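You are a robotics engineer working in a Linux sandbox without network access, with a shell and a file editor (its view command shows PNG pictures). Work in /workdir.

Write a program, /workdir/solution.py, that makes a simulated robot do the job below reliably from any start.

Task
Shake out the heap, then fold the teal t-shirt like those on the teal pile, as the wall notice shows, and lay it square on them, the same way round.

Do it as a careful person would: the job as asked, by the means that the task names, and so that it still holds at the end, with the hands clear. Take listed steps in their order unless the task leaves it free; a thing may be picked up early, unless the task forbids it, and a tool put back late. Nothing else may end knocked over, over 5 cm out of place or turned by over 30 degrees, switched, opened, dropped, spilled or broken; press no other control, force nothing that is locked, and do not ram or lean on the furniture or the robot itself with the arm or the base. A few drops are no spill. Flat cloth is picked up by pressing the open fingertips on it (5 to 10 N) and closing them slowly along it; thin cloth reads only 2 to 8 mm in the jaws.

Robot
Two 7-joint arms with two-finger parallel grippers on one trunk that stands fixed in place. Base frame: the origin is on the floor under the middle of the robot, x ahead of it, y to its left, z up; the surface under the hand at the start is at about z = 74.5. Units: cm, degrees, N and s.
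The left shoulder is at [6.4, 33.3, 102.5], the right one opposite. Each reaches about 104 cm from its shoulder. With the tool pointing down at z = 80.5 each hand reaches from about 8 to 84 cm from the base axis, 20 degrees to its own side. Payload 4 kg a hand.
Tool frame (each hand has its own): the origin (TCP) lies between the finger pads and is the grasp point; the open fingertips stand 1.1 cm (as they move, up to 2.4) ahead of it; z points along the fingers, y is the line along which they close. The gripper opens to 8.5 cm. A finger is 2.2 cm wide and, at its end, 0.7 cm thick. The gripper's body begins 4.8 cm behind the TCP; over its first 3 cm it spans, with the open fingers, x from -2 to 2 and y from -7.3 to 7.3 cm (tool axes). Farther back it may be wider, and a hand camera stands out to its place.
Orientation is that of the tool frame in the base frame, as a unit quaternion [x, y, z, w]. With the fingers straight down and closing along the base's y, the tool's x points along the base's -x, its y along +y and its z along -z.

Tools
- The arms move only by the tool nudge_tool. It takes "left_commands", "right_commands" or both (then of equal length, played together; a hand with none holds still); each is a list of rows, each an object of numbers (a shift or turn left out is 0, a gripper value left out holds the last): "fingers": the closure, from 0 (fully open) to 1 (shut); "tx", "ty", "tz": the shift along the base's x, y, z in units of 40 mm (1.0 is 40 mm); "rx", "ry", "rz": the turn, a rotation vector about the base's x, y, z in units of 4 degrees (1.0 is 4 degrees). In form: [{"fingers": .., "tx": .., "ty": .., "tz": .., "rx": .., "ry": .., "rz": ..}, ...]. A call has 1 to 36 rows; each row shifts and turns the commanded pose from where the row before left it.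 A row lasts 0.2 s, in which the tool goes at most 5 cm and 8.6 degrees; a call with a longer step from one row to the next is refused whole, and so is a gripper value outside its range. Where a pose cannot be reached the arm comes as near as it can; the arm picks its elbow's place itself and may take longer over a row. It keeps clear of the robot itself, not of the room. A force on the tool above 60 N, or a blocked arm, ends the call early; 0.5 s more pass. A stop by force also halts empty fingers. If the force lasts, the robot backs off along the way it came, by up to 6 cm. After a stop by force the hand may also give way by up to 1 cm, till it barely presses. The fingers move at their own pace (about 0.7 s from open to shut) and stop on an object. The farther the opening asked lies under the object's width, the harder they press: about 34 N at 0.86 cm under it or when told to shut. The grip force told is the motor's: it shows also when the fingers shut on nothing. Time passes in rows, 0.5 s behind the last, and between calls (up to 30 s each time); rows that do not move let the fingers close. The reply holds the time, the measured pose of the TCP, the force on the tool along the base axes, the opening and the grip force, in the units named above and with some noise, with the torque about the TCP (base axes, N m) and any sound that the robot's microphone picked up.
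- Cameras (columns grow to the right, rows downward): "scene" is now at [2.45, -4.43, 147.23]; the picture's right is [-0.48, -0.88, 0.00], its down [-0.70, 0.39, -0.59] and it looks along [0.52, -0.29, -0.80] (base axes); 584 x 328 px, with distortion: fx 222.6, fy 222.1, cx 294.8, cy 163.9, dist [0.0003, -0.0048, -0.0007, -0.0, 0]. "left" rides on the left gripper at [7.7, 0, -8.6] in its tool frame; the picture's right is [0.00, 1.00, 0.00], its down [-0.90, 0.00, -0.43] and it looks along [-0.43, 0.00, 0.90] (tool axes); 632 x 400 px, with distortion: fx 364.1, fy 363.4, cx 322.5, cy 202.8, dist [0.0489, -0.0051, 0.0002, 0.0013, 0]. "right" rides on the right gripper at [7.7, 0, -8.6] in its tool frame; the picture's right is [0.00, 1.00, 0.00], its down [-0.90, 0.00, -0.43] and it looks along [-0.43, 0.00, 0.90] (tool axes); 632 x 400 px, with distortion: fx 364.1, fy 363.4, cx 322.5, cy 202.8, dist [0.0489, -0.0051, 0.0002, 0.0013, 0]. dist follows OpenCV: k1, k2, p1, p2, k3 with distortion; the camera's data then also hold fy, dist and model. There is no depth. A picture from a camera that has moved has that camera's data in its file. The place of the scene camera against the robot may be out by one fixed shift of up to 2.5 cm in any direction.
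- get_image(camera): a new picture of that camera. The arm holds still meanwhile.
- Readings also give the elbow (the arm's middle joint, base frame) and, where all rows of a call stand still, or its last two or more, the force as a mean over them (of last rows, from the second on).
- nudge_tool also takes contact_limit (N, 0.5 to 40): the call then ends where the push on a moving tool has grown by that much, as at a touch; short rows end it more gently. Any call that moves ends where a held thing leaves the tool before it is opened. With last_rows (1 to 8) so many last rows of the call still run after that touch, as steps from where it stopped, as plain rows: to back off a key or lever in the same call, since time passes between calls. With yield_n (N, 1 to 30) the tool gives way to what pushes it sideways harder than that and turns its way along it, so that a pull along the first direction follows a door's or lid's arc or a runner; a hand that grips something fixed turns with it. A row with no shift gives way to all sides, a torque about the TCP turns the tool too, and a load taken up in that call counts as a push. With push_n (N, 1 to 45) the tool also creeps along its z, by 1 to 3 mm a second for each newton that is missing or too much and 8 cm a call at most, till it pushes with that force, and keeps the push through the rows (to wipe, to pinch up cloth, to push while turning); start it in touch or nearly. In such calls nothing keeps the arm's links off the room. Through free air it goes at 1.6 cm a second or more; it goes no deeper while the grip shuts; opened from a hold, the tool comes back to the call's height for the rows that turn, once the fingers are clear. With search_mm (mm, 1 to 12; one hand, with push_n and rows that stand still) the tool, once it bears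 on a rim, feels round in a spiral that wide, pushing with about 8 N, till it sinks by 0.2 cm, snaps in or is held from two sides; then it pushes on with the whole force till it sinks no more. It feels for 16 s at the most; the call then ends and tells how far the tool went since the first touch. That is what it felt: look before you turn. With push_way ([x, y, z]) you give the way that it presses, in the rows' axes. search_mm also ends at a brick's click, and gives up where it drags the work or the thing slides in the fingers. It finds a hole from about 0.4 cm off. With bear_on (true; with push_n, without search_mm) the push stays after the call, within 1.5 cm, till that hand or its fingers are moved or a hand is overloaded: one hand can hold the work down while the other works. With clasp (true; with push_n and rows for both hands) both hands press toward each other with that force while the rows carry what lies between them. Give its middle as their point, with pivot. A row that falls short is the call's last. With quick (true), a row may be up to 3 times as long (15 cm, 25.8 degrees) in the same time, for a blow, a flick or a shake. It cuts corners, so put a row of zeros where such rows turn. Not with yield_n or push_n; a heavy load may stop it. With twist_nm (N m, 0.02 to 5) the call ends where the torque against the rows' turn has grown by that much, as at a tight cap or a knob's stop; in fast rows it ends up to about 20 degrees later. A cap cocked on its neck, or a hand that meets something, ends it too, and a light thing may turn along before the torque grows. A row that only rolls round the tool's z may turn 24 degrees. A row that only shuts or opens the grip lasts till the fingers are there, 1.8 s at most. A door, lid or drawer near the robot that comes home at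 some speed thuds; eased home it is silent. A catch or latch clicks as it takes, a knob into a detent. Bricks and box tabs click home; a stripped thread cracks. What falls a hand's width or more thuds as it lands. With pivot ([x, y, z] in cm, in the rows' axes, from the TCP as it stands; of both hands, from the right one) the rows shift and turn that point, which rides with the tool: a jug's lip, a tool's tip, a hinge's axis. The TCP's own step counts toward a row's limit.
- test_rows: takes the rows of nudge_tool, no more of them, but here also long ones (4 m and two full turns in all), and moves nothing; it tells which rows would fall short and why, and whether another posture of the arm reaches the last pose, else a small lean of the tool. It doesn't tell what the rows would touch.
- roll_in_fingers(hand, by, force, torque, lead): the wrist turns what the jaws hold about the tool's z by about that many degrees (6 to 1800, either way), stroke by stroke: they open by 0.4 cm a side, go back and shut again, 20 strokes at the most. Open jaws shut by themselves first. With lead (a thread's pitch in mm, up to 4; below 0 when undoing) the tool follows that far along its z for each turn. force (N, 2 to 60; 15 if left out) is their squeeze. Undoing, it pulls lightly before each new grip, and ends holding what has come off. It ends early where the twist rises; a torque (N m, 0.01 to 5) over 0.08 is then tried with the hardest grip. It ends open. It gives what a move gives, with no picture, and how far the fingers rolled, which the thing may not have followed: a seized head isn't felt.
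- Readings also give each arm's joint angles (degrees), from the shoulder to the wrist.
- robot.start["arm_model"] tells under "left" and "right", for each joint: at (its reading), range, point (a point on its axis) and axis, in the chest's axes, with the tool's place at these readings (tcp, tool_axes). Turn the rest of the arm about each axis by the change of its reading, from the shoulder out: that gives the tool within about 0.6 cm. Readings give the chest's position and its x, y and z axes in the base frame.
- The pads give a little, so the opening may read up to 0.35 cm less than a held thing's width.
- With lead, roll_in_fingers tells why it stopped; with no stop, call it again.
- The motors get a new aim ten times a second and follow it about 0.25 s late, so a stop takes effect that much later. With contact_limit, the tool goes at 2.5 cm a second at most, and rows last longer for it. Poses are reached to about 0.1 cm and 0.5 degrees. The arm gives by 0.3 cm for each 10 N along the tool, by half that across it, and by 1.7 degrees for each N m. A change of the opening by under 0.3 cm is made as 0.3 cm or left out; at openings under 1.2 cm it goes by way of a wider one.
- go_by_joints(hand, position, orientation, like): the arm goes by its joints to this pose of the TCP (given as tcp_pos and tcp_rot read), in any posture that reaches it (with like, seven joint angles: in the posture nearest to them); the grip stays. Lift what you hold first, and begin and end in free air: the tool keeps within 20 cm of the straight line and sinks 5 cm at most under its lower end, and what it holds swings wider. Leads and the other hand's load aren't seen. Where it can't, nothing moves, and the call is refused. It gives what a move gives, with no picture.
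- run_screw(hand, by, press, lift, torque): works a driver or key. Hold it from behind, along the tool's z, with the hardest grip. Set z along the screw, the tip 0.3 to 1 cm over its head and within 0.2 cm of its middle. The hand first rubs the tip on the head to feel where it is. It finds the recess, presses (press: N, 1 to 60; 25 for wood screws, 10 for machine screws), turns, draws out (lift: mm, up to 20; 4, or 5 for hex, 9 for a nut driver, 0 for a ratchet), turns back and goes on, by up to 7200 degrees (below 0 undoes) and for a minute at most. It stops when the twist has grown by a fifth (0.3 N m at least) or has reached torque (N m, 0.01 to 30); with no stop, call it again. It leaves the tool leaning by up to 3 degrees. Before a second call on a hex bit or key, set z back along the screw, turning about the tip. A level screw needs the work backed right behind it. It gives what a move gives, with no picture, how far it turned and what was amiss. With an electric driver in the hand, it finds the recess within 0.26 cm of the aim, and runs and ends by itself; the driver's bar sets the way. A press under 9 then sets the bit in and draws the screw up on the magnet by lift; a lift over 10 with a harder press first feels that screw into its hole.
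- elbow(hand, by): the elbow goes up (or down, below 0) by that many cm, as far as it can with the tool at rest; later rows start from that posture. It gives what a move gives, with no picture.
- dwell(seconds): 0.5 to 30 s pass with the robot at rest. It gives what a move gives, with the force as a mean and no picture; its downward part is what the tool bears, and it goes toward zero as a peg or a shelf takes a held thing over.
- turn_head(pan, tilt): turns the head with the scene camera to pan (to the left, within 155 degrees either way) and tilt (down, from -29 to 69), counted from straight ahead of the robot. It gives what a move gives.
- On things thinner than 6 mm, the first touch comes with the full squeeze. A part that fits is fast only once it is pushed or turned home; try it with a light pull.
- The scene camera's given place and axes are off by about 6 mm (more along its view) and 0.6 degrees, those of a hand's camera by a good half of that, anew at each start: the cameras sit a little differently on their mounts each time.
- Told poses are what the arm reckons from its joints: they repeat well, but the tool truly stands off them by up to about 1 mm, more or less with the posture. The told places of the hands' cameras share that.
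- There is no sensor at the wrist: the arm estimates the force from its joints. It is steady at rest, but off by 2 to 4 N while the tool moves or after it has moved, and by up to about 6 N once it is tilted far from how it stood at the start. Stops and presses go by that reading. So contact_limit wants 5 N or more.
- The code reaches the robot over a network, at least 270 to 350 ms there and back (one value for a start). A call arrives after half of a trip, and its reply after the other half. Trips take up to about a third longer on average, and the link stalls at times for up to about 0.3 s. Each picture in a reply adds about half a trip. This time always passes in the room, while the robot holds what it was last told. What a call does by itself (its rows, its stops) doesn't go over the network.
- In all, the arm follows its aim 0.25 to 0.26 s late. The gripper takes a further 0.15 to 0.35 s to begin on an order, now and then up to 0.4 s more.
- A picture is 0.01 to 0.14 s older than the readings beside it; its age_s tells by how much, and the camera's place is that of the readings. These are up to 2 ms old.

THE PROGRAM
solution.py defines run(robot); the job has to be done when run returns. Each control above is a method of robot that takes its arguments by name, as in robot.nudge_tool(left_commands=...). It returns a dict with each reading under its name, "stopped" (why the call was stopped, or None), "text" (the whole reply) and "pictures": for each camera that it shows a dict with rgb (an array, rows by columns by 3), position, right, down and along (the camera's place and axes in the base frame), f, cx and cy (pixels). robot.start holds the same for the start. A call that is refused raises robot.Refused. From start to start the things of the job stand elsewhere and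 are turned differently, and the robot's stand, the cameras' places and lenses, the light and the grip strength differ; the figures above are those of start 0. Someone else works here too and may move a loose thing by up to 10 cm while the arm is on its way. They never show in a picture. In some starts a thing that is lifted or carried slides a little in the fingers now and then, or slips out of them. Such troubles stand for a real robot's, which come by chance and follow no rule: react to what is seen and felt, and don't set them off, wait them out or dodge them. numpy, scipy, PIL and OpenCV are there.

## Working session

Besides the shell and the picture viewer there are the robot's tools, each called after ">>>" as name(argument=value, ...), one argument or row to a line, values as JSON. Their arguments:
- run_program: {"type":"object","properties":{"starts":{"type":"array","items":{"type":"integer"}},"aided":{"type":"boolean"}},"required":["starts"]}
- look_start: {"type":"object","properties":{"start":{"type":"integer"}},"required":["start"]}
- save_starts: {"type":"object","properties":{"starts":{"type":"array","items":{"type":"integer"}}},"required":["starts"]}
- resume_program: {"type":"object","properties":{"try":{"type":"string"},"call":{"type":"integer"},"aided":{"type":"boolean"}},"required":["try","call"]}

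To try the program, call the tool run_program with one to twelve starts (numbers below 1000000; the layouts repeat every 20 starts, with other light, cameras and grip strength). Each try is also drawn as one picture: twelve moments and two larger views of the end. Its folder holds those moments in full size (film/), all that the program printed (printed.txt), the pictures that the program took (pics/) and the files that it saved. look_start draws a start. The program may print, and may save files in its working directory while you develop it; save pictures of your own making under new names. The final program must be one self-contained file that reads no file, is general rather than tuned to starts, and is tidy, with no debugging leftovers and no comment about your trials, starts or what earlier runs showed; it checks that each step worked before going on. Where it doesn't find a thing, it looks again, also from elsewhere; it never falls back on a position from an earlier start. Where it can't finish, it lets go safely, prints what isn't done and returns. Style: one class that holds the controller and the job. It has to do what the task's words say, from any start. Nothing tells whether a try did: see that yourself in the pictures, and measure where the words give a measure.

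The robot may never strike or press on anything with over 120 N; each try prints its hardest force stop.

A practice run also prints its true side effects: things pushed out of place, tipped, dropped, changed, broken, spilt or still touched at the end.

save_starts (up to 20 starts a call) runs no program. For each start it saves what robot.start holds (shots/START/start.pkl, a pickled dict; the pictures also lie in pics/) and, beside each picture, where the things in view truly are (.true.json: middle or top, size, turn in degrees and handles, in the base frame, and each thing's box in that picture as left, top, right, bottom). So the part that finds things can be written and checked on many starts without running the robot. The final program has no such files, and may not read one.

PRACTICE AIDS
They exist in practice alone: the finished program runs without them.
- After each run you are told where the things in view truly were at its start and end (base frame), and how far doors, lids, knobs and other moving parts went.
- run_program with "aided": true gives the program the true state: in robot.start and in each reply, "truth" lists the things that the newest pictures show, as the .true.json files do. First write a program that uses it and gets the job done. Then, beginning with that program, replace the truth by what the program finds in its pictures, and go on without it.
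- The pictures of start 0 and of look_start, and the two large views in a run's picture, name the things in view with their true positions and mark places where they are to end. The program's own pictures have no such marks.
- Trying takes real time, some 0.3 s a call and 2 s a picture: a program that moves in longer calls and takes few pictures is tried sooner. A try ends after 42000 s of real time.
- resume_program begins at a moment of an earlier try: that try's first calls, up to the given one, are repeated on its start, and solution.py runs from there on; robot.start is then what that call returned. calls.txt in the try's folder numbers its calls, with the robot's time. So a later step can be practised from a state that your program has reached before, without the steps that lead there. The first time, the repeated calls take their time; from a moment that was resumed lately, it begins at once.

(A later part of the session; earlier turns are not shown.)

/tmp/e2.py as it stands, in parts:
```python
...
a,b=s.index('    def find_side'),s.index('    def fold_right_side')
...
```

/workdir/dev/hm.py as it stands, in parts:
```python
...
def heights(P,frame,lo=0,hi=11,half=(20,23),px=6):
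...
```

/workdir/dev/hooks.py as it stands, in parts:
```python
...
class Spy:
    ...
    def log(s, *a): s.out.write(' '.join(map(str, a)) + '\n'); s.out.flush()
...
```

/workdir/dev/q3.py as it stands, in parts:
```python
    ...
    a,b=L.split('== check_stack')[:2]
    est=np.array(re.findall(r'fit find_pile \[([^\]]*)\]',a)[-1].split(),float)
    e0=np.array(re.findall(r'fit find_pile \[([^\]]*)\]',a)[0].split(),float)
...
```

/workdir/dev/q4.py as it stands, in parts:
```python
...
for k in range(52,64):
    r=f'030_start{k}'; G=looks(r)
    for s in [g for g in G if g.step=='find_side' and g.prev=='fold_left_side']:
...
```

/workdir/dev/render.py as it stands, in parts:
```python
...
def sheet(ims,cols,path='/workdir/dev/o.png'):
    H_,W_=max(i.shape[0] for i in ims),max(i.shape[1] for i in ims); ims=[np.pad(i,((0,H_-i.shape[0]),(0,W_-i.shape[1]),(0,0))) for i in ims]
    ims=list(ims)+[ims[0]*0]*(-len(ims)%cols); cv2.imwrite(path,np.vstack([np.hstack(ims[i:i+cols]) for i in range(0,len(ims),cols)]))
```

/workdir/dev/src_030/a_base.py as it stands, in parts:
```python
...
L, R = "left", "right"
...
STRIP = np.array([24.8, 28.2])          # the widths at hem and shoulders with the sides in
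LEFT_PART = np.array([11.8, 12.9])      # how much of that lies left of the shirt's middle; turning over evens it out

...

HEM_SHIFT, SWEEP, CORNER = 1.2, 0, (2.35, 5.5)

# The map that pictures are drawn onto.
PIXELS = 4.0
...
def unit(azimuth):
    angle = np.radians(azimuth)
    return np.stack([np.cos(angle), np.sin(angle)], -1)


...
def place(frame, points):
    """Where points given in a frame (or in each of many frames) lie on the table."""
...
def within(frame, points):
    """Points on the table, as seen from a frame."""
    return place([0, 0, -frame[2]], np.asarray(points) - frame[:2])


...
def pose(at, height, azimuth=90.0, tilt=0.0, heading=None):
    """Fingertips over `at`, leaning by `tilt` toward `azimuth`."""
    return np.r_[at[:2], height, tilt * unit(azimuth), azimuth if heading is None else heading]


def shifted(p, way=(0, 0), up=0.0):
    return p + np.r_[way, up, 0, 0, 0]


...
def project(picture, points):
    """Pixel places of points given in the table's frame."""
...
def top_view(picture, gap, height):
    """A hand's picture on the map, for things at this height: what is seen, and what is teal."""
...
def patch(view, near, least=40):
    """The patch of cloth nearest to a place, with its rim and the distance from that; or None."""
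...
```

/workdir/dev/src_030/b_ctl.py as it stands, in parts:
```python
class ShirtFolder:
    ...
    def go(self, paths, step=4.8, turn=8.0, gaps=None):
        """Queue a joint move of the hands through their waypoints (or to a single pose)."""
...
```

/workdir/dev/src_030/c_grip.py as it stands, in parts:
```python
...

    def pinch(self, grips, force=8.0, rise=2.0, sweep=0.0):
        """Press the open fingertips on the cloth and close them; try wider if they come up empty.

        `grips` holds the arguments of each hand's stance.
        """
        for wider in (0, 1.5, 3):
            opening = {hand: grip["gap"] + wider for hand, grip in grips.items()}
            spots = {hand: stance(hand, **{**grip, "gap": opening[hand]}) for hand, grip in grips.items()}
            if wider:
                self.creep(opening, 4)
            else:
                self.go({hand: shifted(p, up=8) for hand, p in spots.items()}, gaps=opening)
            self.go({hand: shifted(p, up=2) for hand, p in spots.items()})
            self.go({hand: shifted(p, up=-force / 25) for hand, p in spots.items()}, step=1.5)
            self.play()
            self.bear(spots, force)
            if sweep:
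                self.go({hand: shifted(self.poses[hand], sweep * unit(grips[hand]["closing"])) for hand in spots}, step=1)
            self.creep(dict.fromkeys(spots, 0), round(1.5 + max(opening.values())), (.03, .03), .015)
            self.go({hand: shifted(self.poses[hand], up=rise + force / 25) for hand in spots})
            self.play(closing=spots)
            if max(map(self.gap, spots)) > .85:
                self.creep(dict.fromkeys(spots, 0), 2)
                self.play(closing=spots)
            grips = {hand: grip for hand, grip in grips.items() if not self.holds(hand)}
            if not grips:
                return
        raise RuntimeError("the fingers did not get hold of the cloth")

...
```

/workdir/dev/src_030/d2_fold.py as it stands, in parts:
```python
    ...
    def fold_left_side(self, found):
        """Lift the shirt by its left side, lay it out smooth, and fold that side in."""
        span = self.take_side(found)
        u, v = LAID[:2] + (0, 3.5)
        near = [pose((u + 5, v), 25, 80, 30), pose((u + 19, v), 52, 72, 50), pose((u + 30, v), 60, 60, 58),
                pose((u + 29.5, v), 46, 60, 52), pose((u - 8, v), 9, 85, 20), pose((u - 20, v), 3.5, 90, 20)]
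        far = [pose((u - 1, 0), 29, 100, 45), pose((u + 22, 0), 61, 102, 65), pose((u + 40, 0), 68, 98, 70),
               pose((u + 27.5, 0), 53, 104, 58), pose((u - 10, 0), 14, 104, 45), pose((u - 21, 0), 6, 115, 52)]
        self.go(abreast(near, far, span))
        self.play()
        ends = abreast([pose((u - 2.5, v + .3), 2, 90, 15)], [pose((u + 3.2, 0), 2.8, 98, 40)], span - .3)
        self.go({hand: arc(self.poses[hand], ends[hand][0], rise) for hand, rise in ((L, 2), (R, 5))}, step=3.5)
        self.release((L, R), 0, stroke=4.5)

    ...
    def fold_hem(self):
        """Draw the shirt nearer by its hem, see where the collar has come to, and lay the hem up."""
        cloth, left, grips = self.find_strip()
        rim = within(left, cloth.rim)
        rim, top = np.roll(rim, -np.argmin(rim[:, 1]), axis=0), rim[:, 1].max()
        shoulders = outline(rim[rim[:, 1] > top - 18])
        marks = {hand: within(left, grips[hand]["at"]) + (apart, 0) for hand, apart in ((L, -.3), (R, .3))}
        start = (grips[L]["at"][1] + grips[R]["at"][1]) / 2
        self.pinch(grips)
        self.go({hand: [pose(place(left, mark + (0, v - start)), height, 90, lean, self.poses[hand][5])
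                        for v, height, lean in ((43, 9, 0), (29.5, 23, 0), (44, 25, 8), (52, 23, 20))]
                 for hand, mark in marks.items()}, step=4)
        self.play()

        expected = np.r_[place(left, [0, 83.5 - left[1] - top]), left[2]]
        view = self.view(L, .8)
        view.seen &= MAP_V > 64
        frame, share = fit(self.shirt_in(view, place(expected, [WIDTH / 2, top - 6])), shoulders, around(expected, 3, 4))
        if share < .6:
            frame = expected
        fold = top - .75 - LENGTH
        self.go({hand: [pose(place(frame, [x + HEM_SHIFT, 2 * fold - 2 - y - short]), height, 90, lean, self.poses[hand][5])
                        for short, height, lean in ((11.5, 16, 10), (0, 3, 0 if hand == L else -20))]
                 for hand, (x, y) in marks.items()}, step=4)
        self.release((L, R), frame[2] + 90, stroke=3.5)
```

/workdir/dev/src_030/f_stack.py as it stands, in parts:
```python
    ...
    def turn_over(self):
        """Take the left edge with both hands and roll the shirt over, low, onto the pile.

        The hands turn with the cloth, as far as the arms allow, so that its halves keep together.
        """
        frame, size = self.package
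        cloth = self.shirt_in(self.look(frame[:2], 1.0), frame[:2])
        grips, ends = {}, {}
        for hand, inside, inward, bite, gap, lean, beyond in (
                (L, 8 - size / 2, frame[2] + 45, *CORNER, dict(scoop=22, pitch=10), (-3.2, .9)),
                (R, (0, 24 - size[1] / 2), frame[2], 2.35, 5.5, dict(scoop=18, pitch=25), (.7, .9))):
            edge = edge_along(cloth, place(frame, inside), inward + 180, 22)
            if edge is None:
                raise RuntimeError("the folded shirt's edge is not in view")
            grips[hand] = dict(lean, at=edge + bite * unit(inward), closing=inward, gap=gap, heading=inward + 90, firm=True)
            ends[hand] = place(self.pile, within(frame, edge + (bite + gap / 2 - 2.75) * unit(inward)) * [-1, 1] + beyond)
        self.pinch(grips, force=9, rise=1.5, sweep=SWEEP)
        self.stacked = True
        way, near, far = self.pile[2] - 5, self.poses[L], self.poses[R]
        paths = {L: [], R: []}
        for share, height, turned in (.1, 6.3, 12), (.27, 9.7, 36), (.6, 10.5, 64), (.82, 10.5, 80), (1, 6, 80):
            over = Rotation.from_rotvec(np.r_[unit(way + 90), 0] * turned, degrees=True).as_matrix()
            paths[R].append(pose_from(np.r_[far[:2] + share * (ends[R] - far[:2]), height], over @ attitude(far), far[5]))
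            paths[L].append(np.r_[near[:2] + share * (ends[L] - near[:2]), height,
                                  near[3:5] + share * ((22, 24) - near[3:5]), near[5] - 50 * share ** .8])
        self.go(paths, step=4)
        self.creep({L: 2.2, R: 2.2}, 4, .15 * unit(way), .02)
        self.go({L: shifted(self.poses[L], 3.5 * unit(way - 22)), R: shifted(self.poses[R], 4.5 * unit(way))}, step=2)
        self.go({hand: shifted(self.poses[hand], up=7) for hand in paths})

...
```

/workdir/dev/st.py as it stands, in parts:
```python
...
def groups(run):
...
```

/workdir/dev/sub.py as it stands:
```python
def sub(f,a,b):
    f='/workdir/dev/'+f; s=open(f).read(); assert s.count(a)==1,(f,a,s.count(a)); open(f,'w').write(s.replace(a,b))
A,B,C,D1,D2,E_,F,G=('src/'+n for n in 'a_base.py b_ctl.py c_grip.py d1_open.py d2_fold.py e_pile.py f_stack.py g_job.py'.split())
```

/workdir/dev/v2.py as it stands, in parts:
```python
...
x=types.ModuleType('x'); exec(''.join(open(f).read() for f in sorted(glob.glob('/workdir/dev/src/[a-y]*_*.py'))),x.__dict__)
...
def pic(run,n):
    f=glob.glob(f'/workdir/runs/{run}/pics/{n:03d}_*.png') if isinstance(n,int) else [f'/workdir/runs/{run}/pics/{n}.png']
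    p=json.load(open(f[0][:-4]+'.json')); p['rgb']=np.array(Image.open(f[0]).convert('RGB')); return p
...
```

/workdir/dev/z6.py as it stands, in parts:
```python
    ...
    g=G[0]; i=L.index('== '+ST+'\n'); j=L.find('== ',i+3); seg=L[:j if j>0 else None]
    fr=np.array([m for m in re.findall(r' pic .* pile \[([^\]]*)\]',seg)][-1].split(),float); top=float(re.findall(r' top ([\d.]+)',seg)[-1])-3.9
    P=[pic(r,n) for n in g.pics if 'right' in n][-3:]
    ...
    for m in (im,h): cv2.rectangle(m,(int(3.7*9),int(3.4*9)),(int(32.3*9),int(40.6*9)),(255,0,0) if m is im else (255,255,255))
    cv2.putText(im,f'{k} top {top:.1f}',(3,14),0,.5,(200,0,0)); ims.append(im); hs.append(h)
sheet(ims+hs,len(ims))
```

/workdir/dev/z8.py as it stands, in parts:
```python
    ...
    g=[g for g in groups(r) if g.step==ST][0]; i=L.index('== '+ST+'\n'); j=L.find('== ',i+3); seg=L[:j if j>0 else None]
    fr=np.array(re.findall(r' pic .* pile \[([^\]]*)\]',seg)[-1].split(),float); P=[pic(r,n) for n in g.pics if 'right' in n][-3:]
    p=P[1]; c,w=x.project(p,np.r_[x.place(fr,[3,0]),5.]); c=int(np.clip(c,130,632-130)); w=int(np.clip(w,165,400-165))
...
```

```bash
cd /workdir/dev; cat > e10.py <<'EOF'
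from sub import *
sub(A,"""
HEM_SHIFT, SWEEP, CORNER = 1.2, 0, (2.35, 5.5)
""","")
sub(A,"[11.8, 12.9]","[11.8, 12.5]")
sub(D2,"pose((u + 3.2, 0), 2.8, 98, 40)","pose((u + 2.4, 0), 2.8, 98, 40)")
sub(D2,"""        start = (grips[L]["at"][1] + grips[R]["at"][1]) / 2
""","""        at_hem, at_chest = (rim[np.abs(rim[:, 1] - y) < .6, 0].min() for y in (marks[L][1] + 2.5, top - 10))
        inset = np.clip(2.7 + at_chest - at_hem, 0, 2.7)    # turning over shifts the hem to the left
        start = (grips[L]["at"][1] + grips[R]["at"][1]) / 2
""")
sub(D2,"x + HEM_SHIFT","x + inset")
sub(F,"*CORNER, dict(scoop=22, pitch=10), (-3.2, .9))","1.7, 4.3, dict(scoop=22, pitch=10), (-2.3, .9))")
sub(F,"(.7, .9))):","(1.6, .9))):")
sub(F,", sweep=SWEEP","")
sub(C,", sweep=0.0","")
sub(C,"""            if sweep:
                self.go({hand: shifted(self.poses[hand], sweep * unit(grips[hand]["closing"])) for hand in spots}, step=1)
""","")
EOF
PYTHONPATH=. python3 e10.py; cat hm.py t1.py; python3 z8.py squared 53 54 57 58 59 60
```

```text
from st import *
from scipy import ndimage as nd
def heights(P,frame,lo=0,hi=11,half=(20,23),px=6):
    a,b=np.meshgrid(np.arange(-half[0],half[0],1/px),np.arange(half[1],-half[1],-1/px)); uv=x.place(frame,np.dstack([a,b]))
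    G=[]
    for p in P:
        g=np.log(p['rgb'].astype(np.float32).sum(2)+10); g=cv2.GaussianBlur(g,(0,0),.7)-cv2.GaussianBlur(g,(0,0),4); G.append(g)
    zs=np.arange(lo,hi,.15); C=[]
    bl=lambda z:cv2.GaussianBlur(z,(0,0),px*.7)
    for z in zs:
        W=[]
        for p,g in zip(P,G):
            c,r=(t.astype(np.float32) for t in x.project(p,np.dstack([uv,0*a+z]))); W.append(cv2.remap(g,c,r,cv2.INTER_LINEAR))
        s=0;n=0
        for i in range(len(W)):
            for j in range(i):
                s=s+bl(W[i]*W[j])/np.sqrt(bl(W[i]**2)*bl(W[j]**2)+1e-10); n+=1
        C.append(s/n)
    C=np.array(C); C=nd.gaussian_filter(C,(1,2,2)); H=nd.median_filter(zs[C.argmax(0)],7)
    c,r=(t.astype(np.float32) for t in x.project(P[0],np.dstack([uv,nd.gaussian_filter(H,3)]))); rgb=cv2.remap(P[0]['rgb'],c,r,cv2.INTER_LINEAR)
    return H,(255*(rgb/255)**.75).astype(np.uint8),C.max(0)
def show(H,rgb,base,half=(20,23),px=6,label=''):
    im=cv2.applyColorMap(np.clip((H-base)/6*255,0,255).astype(np.uint8),cv2.COLORMAP_JET)[...,::-1].copy()
    for i in range(20,H.shape[0],30):
        for j in range(12,H.shape[1]-15,27): cv2.putText(im,f'{H[i,j+8]-base:.1f}',(j,i+3),0,.3,(0,0,0))
    for m in (im,rgb): cv2.rectangle(m,(int((half[0]-14.3)*px),int((half[1]-18.6)*px)),(int((half[0]+14.3)*px),int((half[1]+18.6)*px)),(255,255,255))
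    cv2.putText(rgb,label,(3,12),0,.45,(200,0,0))
    return [cv2.resize(m,None,fx=float(os.environ.get('SC',1.5)),fy=float(os.environ.get('SC',1.5)),interpolation=cv2.INTER_CUBIC) for m in (rgb,im)]
if __name__=='__main__':
    ims=[]
    for r in sys.argv[1:]:
        ST=os.environ.get('ST','check_stack'); g=[g for g in groups(r) if g.step==ST][-1]
        L=open(f'/workdir/runs/{r}/log.txt').read(); i=L.rindex('== '+ST); L=L[:i+3]+L[i+3:].split('== ')[0]
        fr=np.array(re.findall(r' pile \[([^\]]*)\]',L)[-1].split(),float)
        H,rgb,q=heights([pic(r,n) for n in g.pics if 'right' in n][:3],fr); ims+=show(H,rgb,3.9,label=r)
    sheet(ims,int(os.environ.get('C',4)))
"""t1.py FILTER runs: top views of the looks; FILTER = step, or after:step"""
from st import *
def looks(run):
    fs=sorted(f for f in glob.glob(f'/workdir/runs/{run}/pics/*.png') if not os.path.basename(f).startswith('000'))
    out=[];k=0;step=prev=None;cur=None
    for l in open(f'/workdir/runs/{run}/log.txt'):
        if l.startswith('== '): prev=step; step=l.split()[1]; cur=None
        elif re.match(r'#\d+ pic',l):
            if k>=len(fs): break
            n=os.path.basename(fs[k])[:-4];k+=1
            if cur is None: cur=types.SimpleNamespace(step=step,prev=prev,pics=[],fits=[],truth=None,grips=[],run=run,call=int(l[1:].split()[0])); out.append(cur)
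            cur.pics.append(n)
            if ' shirt ' in l: cur.truth=np.array(eval(l.split(' shirt ')[1].split(' neck')[0]))
        elif l.startswith(('   fit','   box','   fold_line')):
            if out: out[-1].fits.append(l.strip()); cur=None
        elif l.startswith('   grips'):
            if out and not out[-1].grips: out[-1].grips+= [g[1] for g in eval(l[9:])]
            cur=None
        elif 'pinch' in l or 'push' in l: cur=None
    return out
if __name__=='__main__':
    flt=sys.argv[1]; ims=[]
    for r in sys.argv[2:]:
        r=os.path.basename(r.rstrip('/'))
        for g in looks(r):
            if flt in (g.step,f'after:{g.prev}'):
                F=frames(g); pts=[]
                if g.step=='find_side' and len(F)>=2:
                    side=1 if g.prev=='fold_left_side' else -1; pts=[x.place(F[0],x.flank(side)[0])[::2],x.place(F[1],x.sleeve(side)[0])[::2]]
                if g.truth is not None: pts.append(g.truth[:,:2])
                ims.append(draw(view(g),eval(os.environ.get('BOX','(-48,42,40,121)')),pts,sc=float(os.environ.get('SC',1)),label=f"{r[9:]}#{g.call} "+' '.join(f.split()[-1] for f in g.fits[:3])))
    sheet(ims[int(os.environ.get('A',0)):int(os.environ.get('B',20))],int(os.environ.get('C',5))); print(len(ims))
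```

View /workdir/dev/o.png

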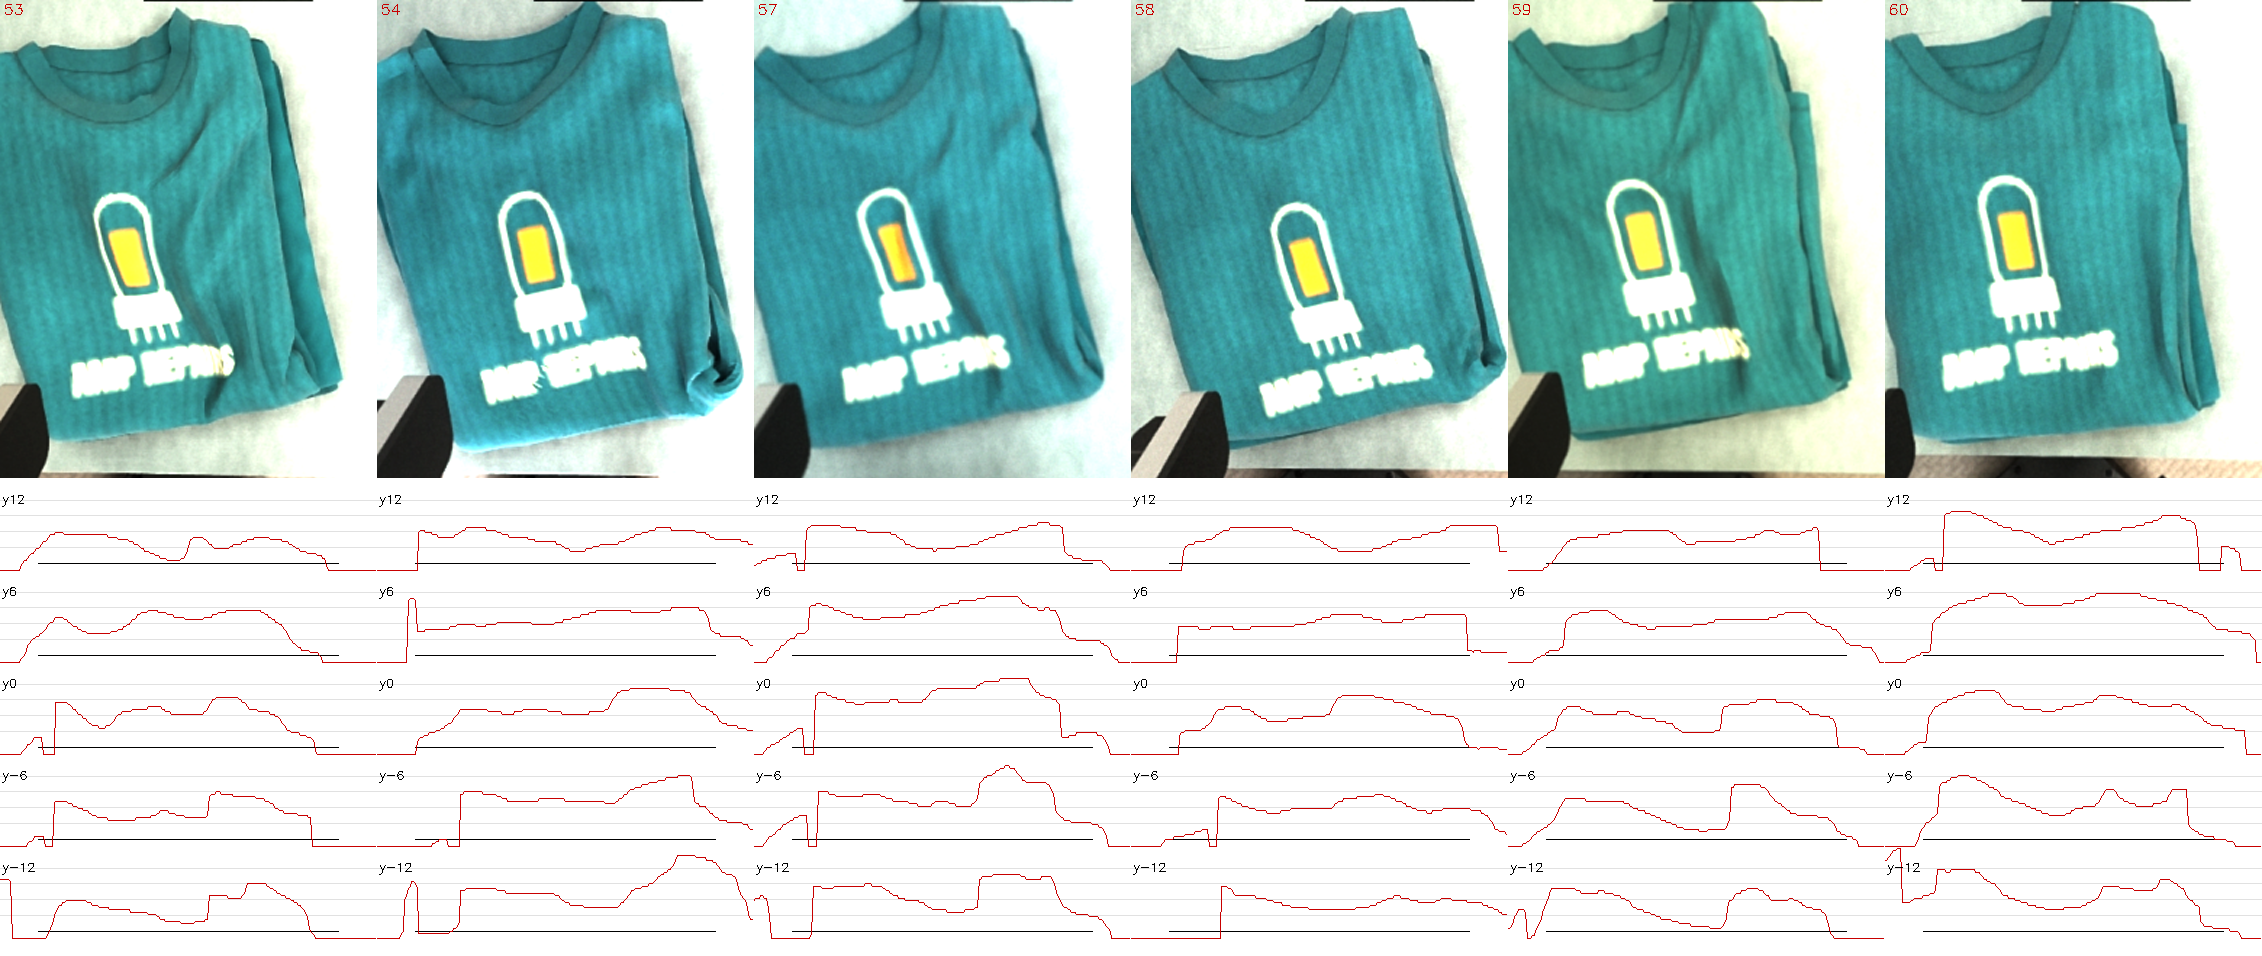

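```bash
cd /workdir/dev; cat st.py; cat > z9.py <<'EOF'
"""z9.py STEP runs: overlay estimator on stereo heights"""
from hm import *
from t1 import looks
HALF=np.array([28.6,37.2])/2
def overlay(rim,size):
    def beyond(points,half): return np.linalg.norm(np.maximum(np.abs(points)-half+3,0),axis=-1)-3
    F=np.stack(np.meshgrid(*[np.arange(-5,5.1,.4)]*2,np.arange(-10,10.1,1)),-1).reshape(-1,3)
    rim=rim[np.min(HALF-np.abs(rim),axis=1)<9][::2]; rim=rim[np.max(HALF-np.abs(rim),axis=1)>2.5]
    local=x.place(F*[0,0,-1],rim)-x.place(F*[0,0,-1],F[:,:2])[:,None]
    miss=np.minimum(beyond(rim,HALF),beyond(local,size/2))
    c=(miss**2).sum(1)+((F*(1,1,.3))**2).sum(1)*3
    return F[np.argmin(c)]
ST=sys.argv[1]; ims=[]; hs=[]
for k in sys.argv[2:]:
    r=k if '_' in k else f'030_start{k}'; L=open(f'/workdir/runs/{r}/log.txt').read()
    g=[g for g in groups(r) if g.step==ST][0]; i=L.index('== '+ST+'\n'); j=L.find('== ',i+3); seg=L[:j if j>0 else None]
    fr=np.array([m for m in re.findall(r' pic .* pile \[([^\]]*)\]',seg)][-1].split(),float); top=float(re.findall(r' top ([\d.]+)',seg)[-1])-3.9
    size=np.array(eval(re.findall(r'box find_package \[[^\]]*\] (\[[^\]]*\])',seg)[-1])); est=np.array(re.findall(r'fit find_pile \[([^\]]*)\]',seg)[-1].split(),float)
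    P=[pic(r,n) for n in g.pics if 'right' in n][-3:]
    cl=x.patch(x.top_view(P[0],8.5,4.4),fr[:2],least=300); rim=x.within(est,cl.rim); f=overlay(rim,size)
    print(k,'size',size,'est-true',est-fr,'overlay',f,'extent',rim.min(0)+HALF,rim.max(0)-HALF)
    H,rgb,q=heights(P,est,half=(18,22),px=6); a,b=np.meshgrid(np.arange(-18,18,1/9),np.arange(22,-22,-1/9)); Hs=cv2.resize(nd.gaussian_filter(H,3),a.shape[::-1])
    c,w=(t.astype(np.float32) for t in x.project(P[0],np.dstack([x.place(est,np.dstack([a,b])),Hs]))); im=cv2.remap(P[0]['rgb'].astype(np.float32),c,w,cv2.INTER_CUBIC)
    teal=im[...,1]>im[...,0]*1.3; im=(150*(im/np.median(im[...,1][teal])).clip(0,9)**1.8).clip(0,255).astype(np.uint8)
    h=cv2.resize(cv2.applyColorMap(np.clip((H-3.9)/6*255,0,255).astype(np.uint8),cv2.COLORMAP_JET)[...,::-1],a.shape[::-1])
    px=lambda p:((p*[1,-1]+[18,22])*9).astype(np.int32); C=np.array([(-1,-1),(1,-1),(1,1),(-1,1)])
    for m in (im,h):
        cv2.polylines(m,[px(C*HALF)],True,(255,0,0) if m is im else (255,255,255)); cv2.polylines(m,[px(x.place(f,C*size/2))],True,(255,0,255)); cv2.polylines(m,[px(rim)],True,(0,0,0))
    cv2.putText(im,f'{k} top {top:.1f}',(3,14),0,.5,(200,0,0)); ims.append(im); hs.append(h)
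n=min(len(ims),6); sheet(ims[:n]+hs[:n]+(ims[n:]+hs[n:] if 0 else []),n)
EOF
python3 z9.py landed 53 55 57 58 59 60 52 54 62 63
```

```text
"""st.py: groups of pictures per step.  groups(run) -> list of (step, attempt, [file numbers], lines)"""
from v2 import *
import re
def groups(run):
    fs=sorted(f for f in glob.glob(f'/workdir/runs/{run}/pics/*.png') if not os.path.basename(f).startswith('000'))
    out=[];k=0;step=None;att=0;cur=None
    for l in open(f'/workdir/runs/{run}/log.txt'):
        if l.startswith('== '):
            step=l.split()[1]; cur=None
            if step=='hang_and_shake': att+=1
        elif re.match(r'#\d+ pic',l):
            if k>=len(fs): break
            n=os.path.basename(fs[k])[:-4];k+=1
            if cur is None: cur=types.SimpleNamespace(step=step,att=att,pics=[],fits=[],lines=[],grips=[],run=run); out.append(cur)
            cur.pics.append(n); cur.lines.append(l)
        elif l.startswith('   fit') or l.startswith('   box'):
            if out: out[-1].fits.append(l.strip())
        elif l.startswith('   grips'):
            if out: out[-1].grips+= [g[1] for g in eval(l[9:])]
            cur=None
        elif 'pinch' in l or 'push' in l: cur=None
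    return out
def view(g,h=.4): return x.merged([x.top_view(pic(g.run,n),8.5,h) for n in g.pics if 'scene' not in n])
def frames(g): return [np.array(re.search(r'\[([^\]]*)\]',f).group(1).split(),float) for f in g.fits]bash: 18356 Killed                     python3 z9.py landed 53 55 57 58 59 60 52 54 62 63
```

View /workdir/dev/o.png

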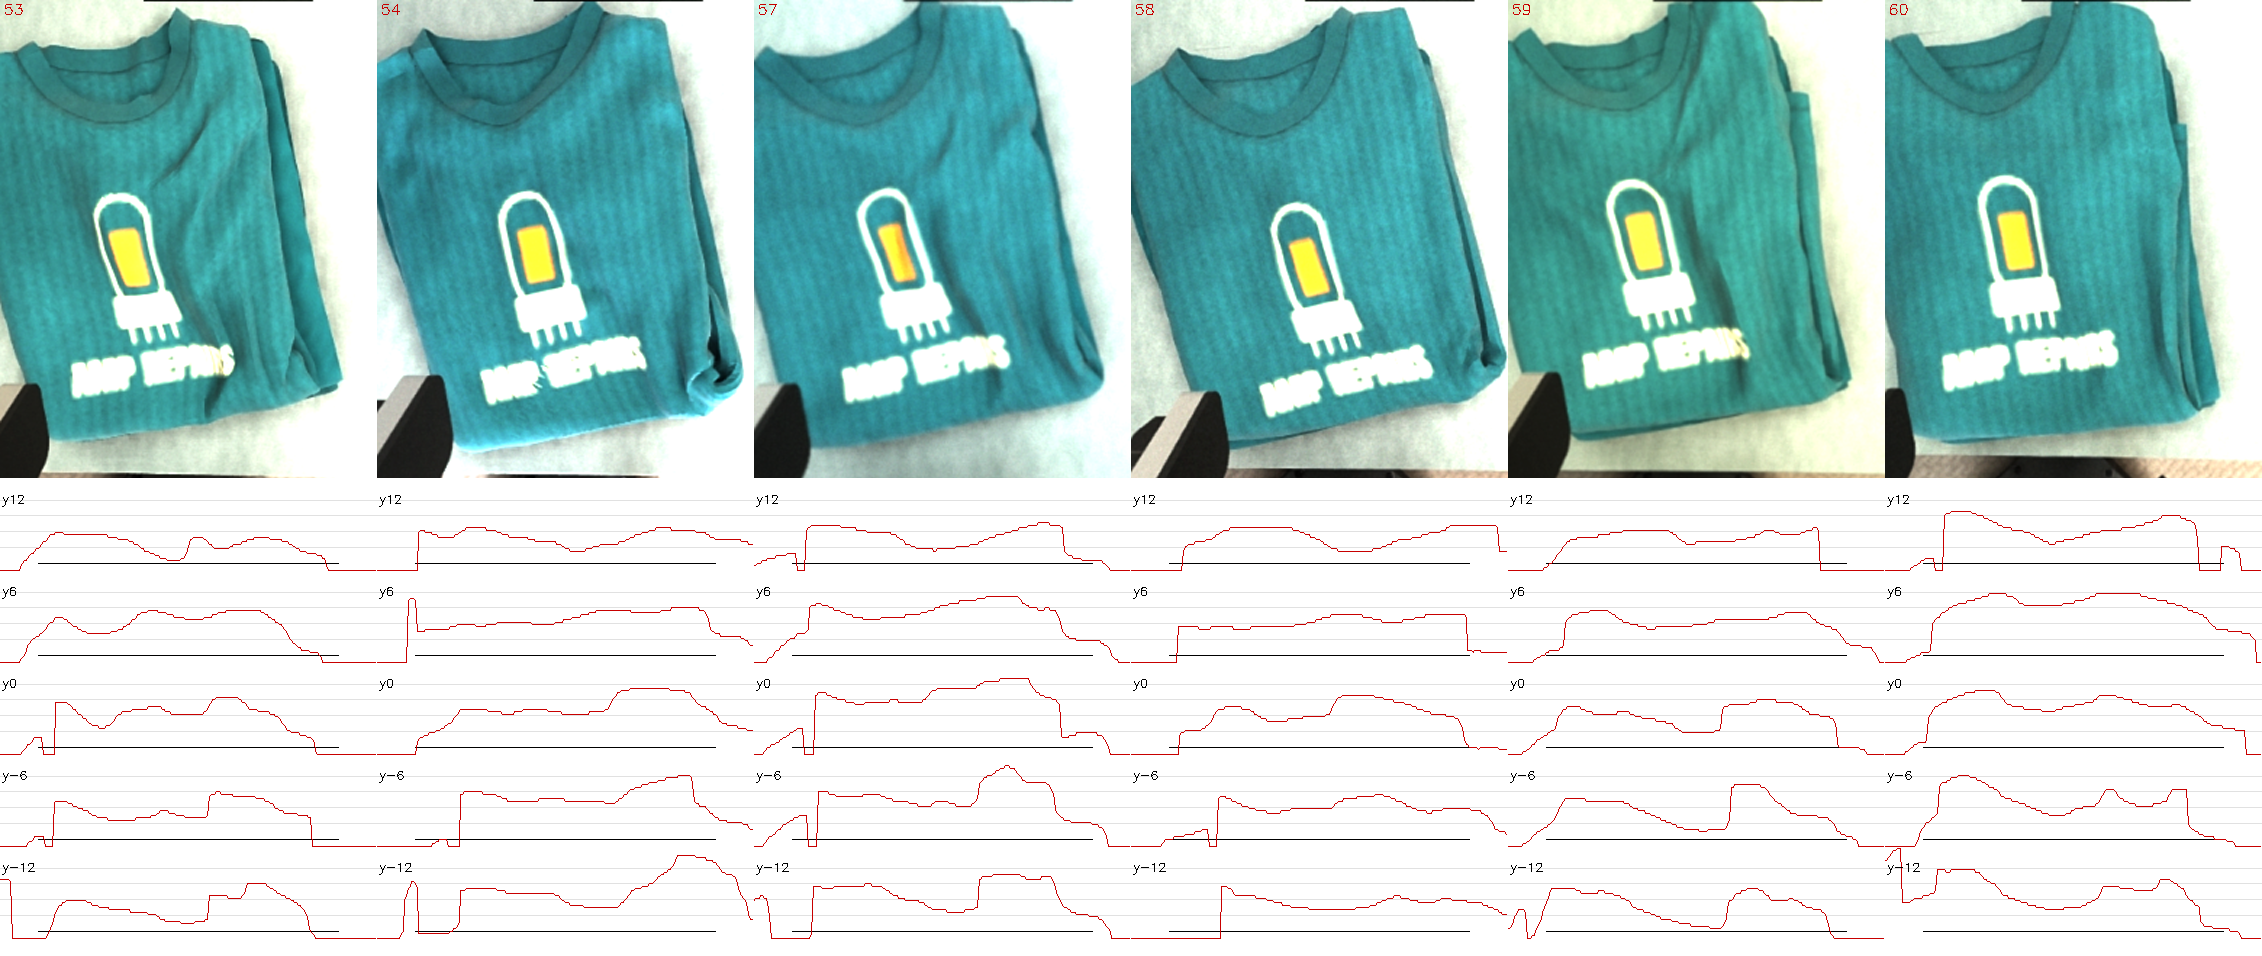

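```bash
cd /workdir/dev; python3 - <<'EOF'
s=open('z9.py').read()
s=s.replace("    local=x.place(F*[0,0,-1],rim)-x.place(F*[0,0,-1],F[:,:2])[:,None]\n","    local=x.place(F,rim)\n").replace("return F[np.argmin(c)]","return -F[np.argmin(c)]")
open('z9.py','w').write(s)
EOF
python3 z9.py landed 53 55 57 58 59 60 52 54 62 63
```

```text
53 size [26.3 36. ] est-true [-1.3  0.2 -1.6] overlay [ 0.2  0.2 -0. ] extent [-0.6  0.5] [ 0.1 -0.1]
55 size [26.9 37.7] est-true [ 0.3 -0.4 -2. ] overlay [ 2.2 -0.2 -0. ] extent [ 0.8 -0.7] [2.1 0. ]
57 size [28.2 36.7] est-true [-0.4  0.2 -0.7] overlay [-1.  -0.2  1. ] extent [-1.6 -0.2] [-0.1 -0. ]
58 size [27.2 35.7] est-true [ 0.4  0.8 -0.7] overlay [ 1.  -0.2  1. ] extent [-0.2 -0.2] [ 1.2 -1. ]
59 size [27.2 36.4] est-true [-1.1  0.7 -1.3] overlay [-1.   0.2  1. ] extent [-0.6  0.3] [1.4 0.6]
60 size [27.8 37.6] est-true [-0.6  0.2 -1.2] overlay [-1.   0.2  1. ] extent [-1.1  0.1] [0.1 1.3]
52 size [27.9 36.8] est-true [ 0.3  0.5 -1.3] overlay [ 0.6  0.2 -1. ] extent [-0.5  0.3] [1.2 0.8]
54 size [27.3 37.6] est-true [-0.1  0.1 -1.4] overlay [ 1.8 -0.2 -0. ] extent [ 0.6 -1.2] [2.1 0. ]
62 size [27.9 36.6] est-true [-0.5  0.2 -1.7] overlay [ 1.  -0.2 -2. ] extent [ 0.6 -0.5] [1.6 0.9]
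63 size [27.4 35.8] est-true [-0.8  0.2 -1. ] overlay [ 1.  -0.2 -2. ] extent [0.6 0.5] [2.1 0.3]
```

View /workdir/dev/o.png

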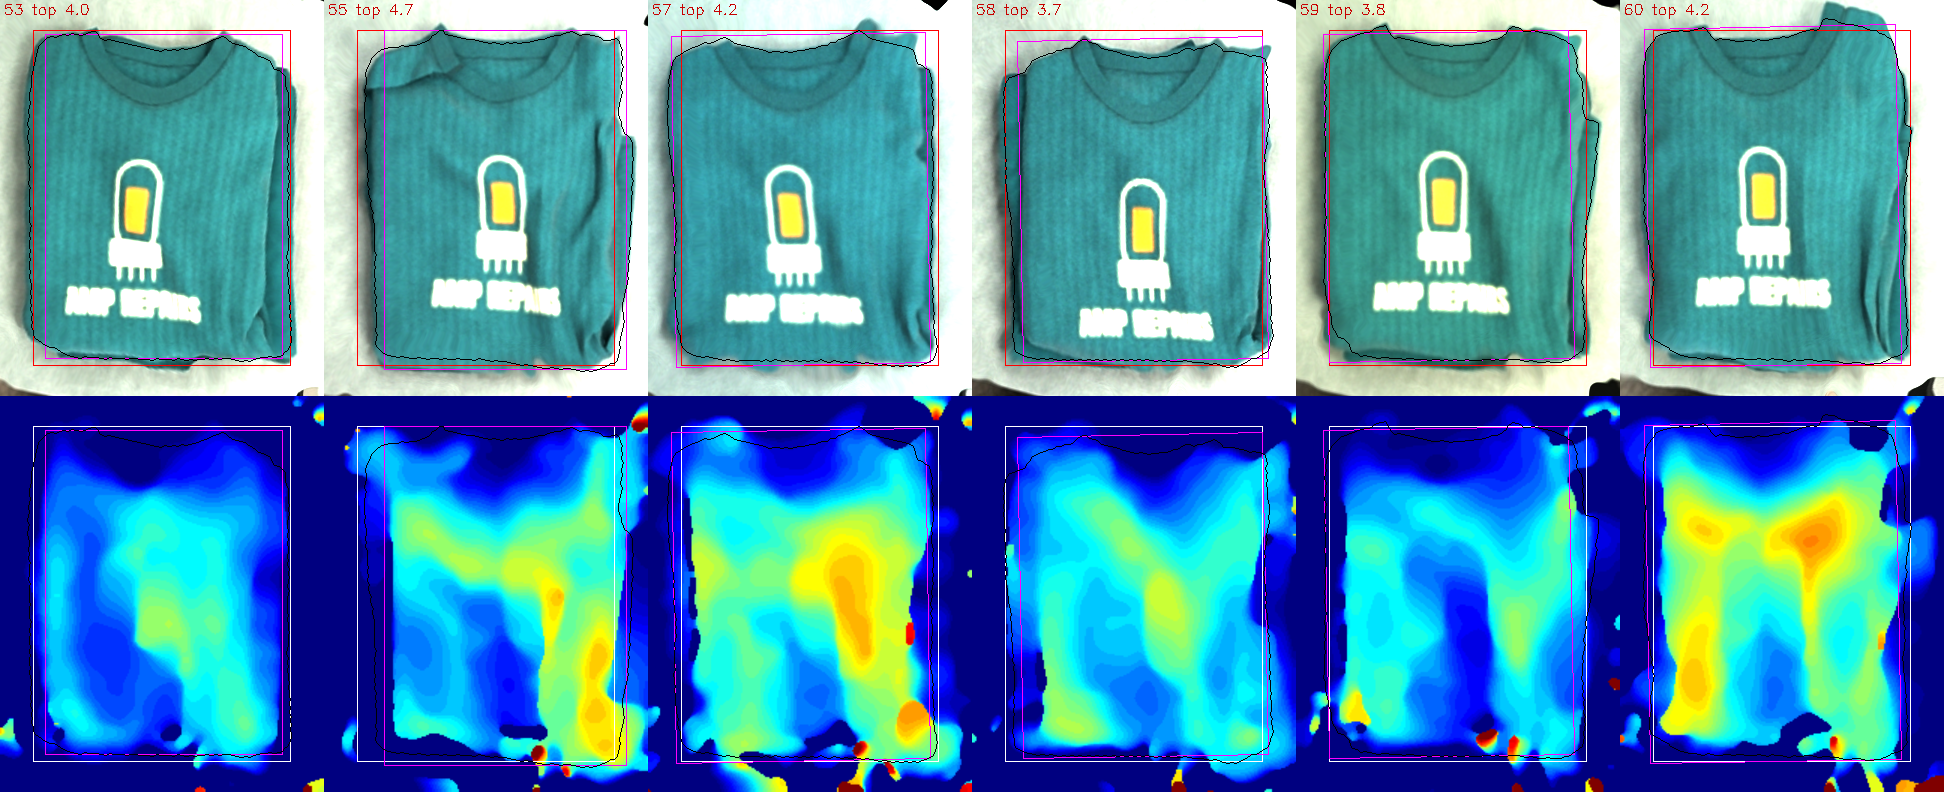

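```bash
cd /workdir; grep -c inset dev/src/d2_fold.py; for k in 53 54 55 57 58 60; do echo "--- $k"; awk '/^== landed/{p=1} /^== return_pile|^== clear_pile/{p=0} p' runs/030_start$k/log.txt | grep -v "pic right" | grep -E "fit square|slide|bear|relief|== |check_stack\(" | cut -c1-150 | head -24; done
```

```text
2
--- 53
== landed
   relief med 1.6 p99 3.1 cover 1.00 over 0.6 pile [ 6.8 73.1 12.4]
== squaring
   fit square_up [ 5.9 73.6 10.2] 0.31
#91[265.6|6790] slide<square_up(14) L[10.3 62.2  5.4] F[1 2 2] g1.89 q69,73,-4,30,5,42,-2 R[ 9.2 81.6  5.4] F[2 1 8] g1.98 q-45,38,-16,105,30,22,-29
   fit square_up [ 6.1 73.6 10.5] 0.35
#94[274.5|6988] slide<square_up(14) L[10.8 62.2  5.3] F[-1  2  1] g1.89 q70,73,-4,31,6,41,-3 R[ 7.9 81.4  5.4] F[3 1 8] g1.95 q-45,38,-18,105,32,22,-3
== check_stack
== squared
   relief med 1.6 p99 3.2 cover 0.98 over 0.2 pile [ 6.8 73.1 12.4]
== pat [-10.1 -16.7]
#103[291.7|7331] bear<attempt(1) R[ 0.4 54.9  4.4] F[ 4  3 14] g3.07
== patted
   relief med 1.6 p99 3.2 cover 0.97 over 0.2 pile [ 6.8 73.1 12.4]
--- 54
== landed
   relief med 2.5 p99 5.0 cover 1.00 over 2.0 pile [ 8.6 73.1 12.6]
== squaring
   fit square_up [ 9.7 73.3 11.9] 0.55
#109[331.3|8509] slide<square_up(13) L[ 6.6 60.   5.4] F[ 1 -2  3] g1.73 q65,72,-13,30,12,51,2 R[ 2.2 78.6  5.1] F[ 0 -1  2] g1.99 q-34,37,-13,107,32,
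   fit square_up [ 9.3 73.2 12. ] 0.6
#112[340.7|8666] slide<square_up(14) L[ 7.9 60.3  5.4] F[ 0 -2  3] g1.99 q66,72,-12,30,12,49,1 R[ 2.1 78.7  5.2] F[ 0 -1  1] g1.96 q-34,37,-13,107,30,
== check_stack
== squared
   relief med 2.3 p99 4.9 cover 0.97 over 1.4 pile [ 8.6 73.1 12.6]
== pat [ 11.7 -15.3]
== patted
   relief med 2.2 p99 4.3 cover 0.97 over 1.7 pile [ 8.6 73.1 12.6]
== lay_aside
== let_go
--- 55
== landed
   relief med 1.9 p99 4.0 cover 0.94 over 2.0 pile [ 7.9 73.4 12. ]
== squaring
   fit square_up [ 8.8 74.4 10.8] 0.55
#88[260.0|6799] slide<square_up(13) L[ 5.4 61.8  5.4] F[2 1 2] g1.88 q65,72,-5,30,2,48,6 R[ 1.5 80.6  5.2] F[ 1 -1  5] g2.03 q-36,39,-17,102,34,25,-40
   fit square_up [ 8.7 74.2 11.3] 0.55
#91[268.9|6966] slide<square_up(13) L[ 6.  61.4  5.3] F[1 1 2] g1.88 q65,72,-6,32,3,47,5 R[ 1.1 80.2  5.2] F[1 0 4] g2.03 q-34,39,-15,103,31,25,-37
== check_stack
== squared
   relief med 1.9 p99 4.0 cover 0.98 over 1.7 pile [ 7.9 73.4 12. ]
== pat [ 12.7 -16.7]
#100[286.0|7328] bear<attempt(1) R[23.9 60.   4.5] F[ 0  0 11] g3.07
== patted
   relief med 2.0 p99 4.1 cover 0.98 over 1.6 pile [ 7.9 73.4 12. ]
--- 57
== landed
   relief med 2.5 p99 4.3 cover 0.99 over 1.6 pile [ 8.2 74.4 14.3]
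== squaring
   fit square_up [ 7.  74.5 14.1] 0.63
#90[259.2|6770] slide<square_up(15) L[12.5 63.2  5.4] F[-2  0  2] g1.92 q69,75,-10,30,14,37,-7 R[11.3 82.9  5.5] F[ 1 -1  8] g2.04 q-53,40,-22,103,29,
   fit square_up [ 7.6 74.6 13.4] 0.71
#93[268.3|6947] slide<square_up(15) L[13.2 63.2  5.3] F[-3 -1  2] g1.92 q69,75,-10,30,14,36,-6 R[ 9.7 82.3  5.4] F[ 1 -1  8] g2.04 q-51,40,-22,104,34,
== check_stack
== squared
   relief med 2.6 p99 4.4 cover 1.00 over 0.7 pile [ 8.2 74.4 14.3]
== pat [ 6.7 -3.9]
== patted
   relief med 2.5 p99 4.0 cover 1.00 over 0.7 pile [ 8.2 74.4 14.3]
== lay_aside
== let_go
--- 58
== landed
   relief med 2.0 p99 3.4 cover 0.99 over 1.2 pile [ 7.8 72.9 15.3]
== squaring
   fit square_up [ 8.7 73.3 16. ] 0.42
#92[264.4|6884] slide<square_up(13) L[ 6.7 60.   5.3] F[-2  1  2] g1.92 q64,72,-15,30,15,51,0 R[ 0.8 78.3  5.1] F[0 2 5] g2.08 q-33,37,-13,107,26,21,-
   fit square_up [ 8.1 73.  16.1] 0.43
== check_stack
== squared
   relief med 1.9 p99 3.2 cover 1.00 over 0.8 pile [ 7.8 72.9 15.3]
== pat [ 2.5 -1.1]
== patted
   relief med 1.9 p99 3.1 cover 1.00 over 0.9 pile [ 7.8 72.9 15.3]
--- 60
== landed
   relief med 2.6 p99 4.3 cover 1.00 over 1.6 pile [ 7.9 71.3  8.8]
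== squaring
   fit square_up [ 6.8 72.2  8.4] 0.5
#88[256.6|6647] slide<square_up(14) L[10.9 61.2  5.3] F[-1  1  6] g1.96 q69,73,-8,30,11,44,-5 R[12.  80.7  5.3] F[1 0 5] g1.99 q-40,36,-4,108,7,19,-6
   fit square_up [ 8.  71.4  8. ] 0.54
== check_stack
== squared
   relief med 2.5 p99 4.1 cover 1.00 over 1.3 pile [ 7.9 71.3  8.8]
== pat [  6.3 -16.7]
#99[276.8|6939] bear<attempt(1) R[16.7 56.   4.6] F[ 0  1 15] g3.05
== patted
   relief med 2.3 p99 4.0 cover 1.00 over 1.3 pile [ 7.9 71.3  8.8]
== lay_aside
== let_go
```

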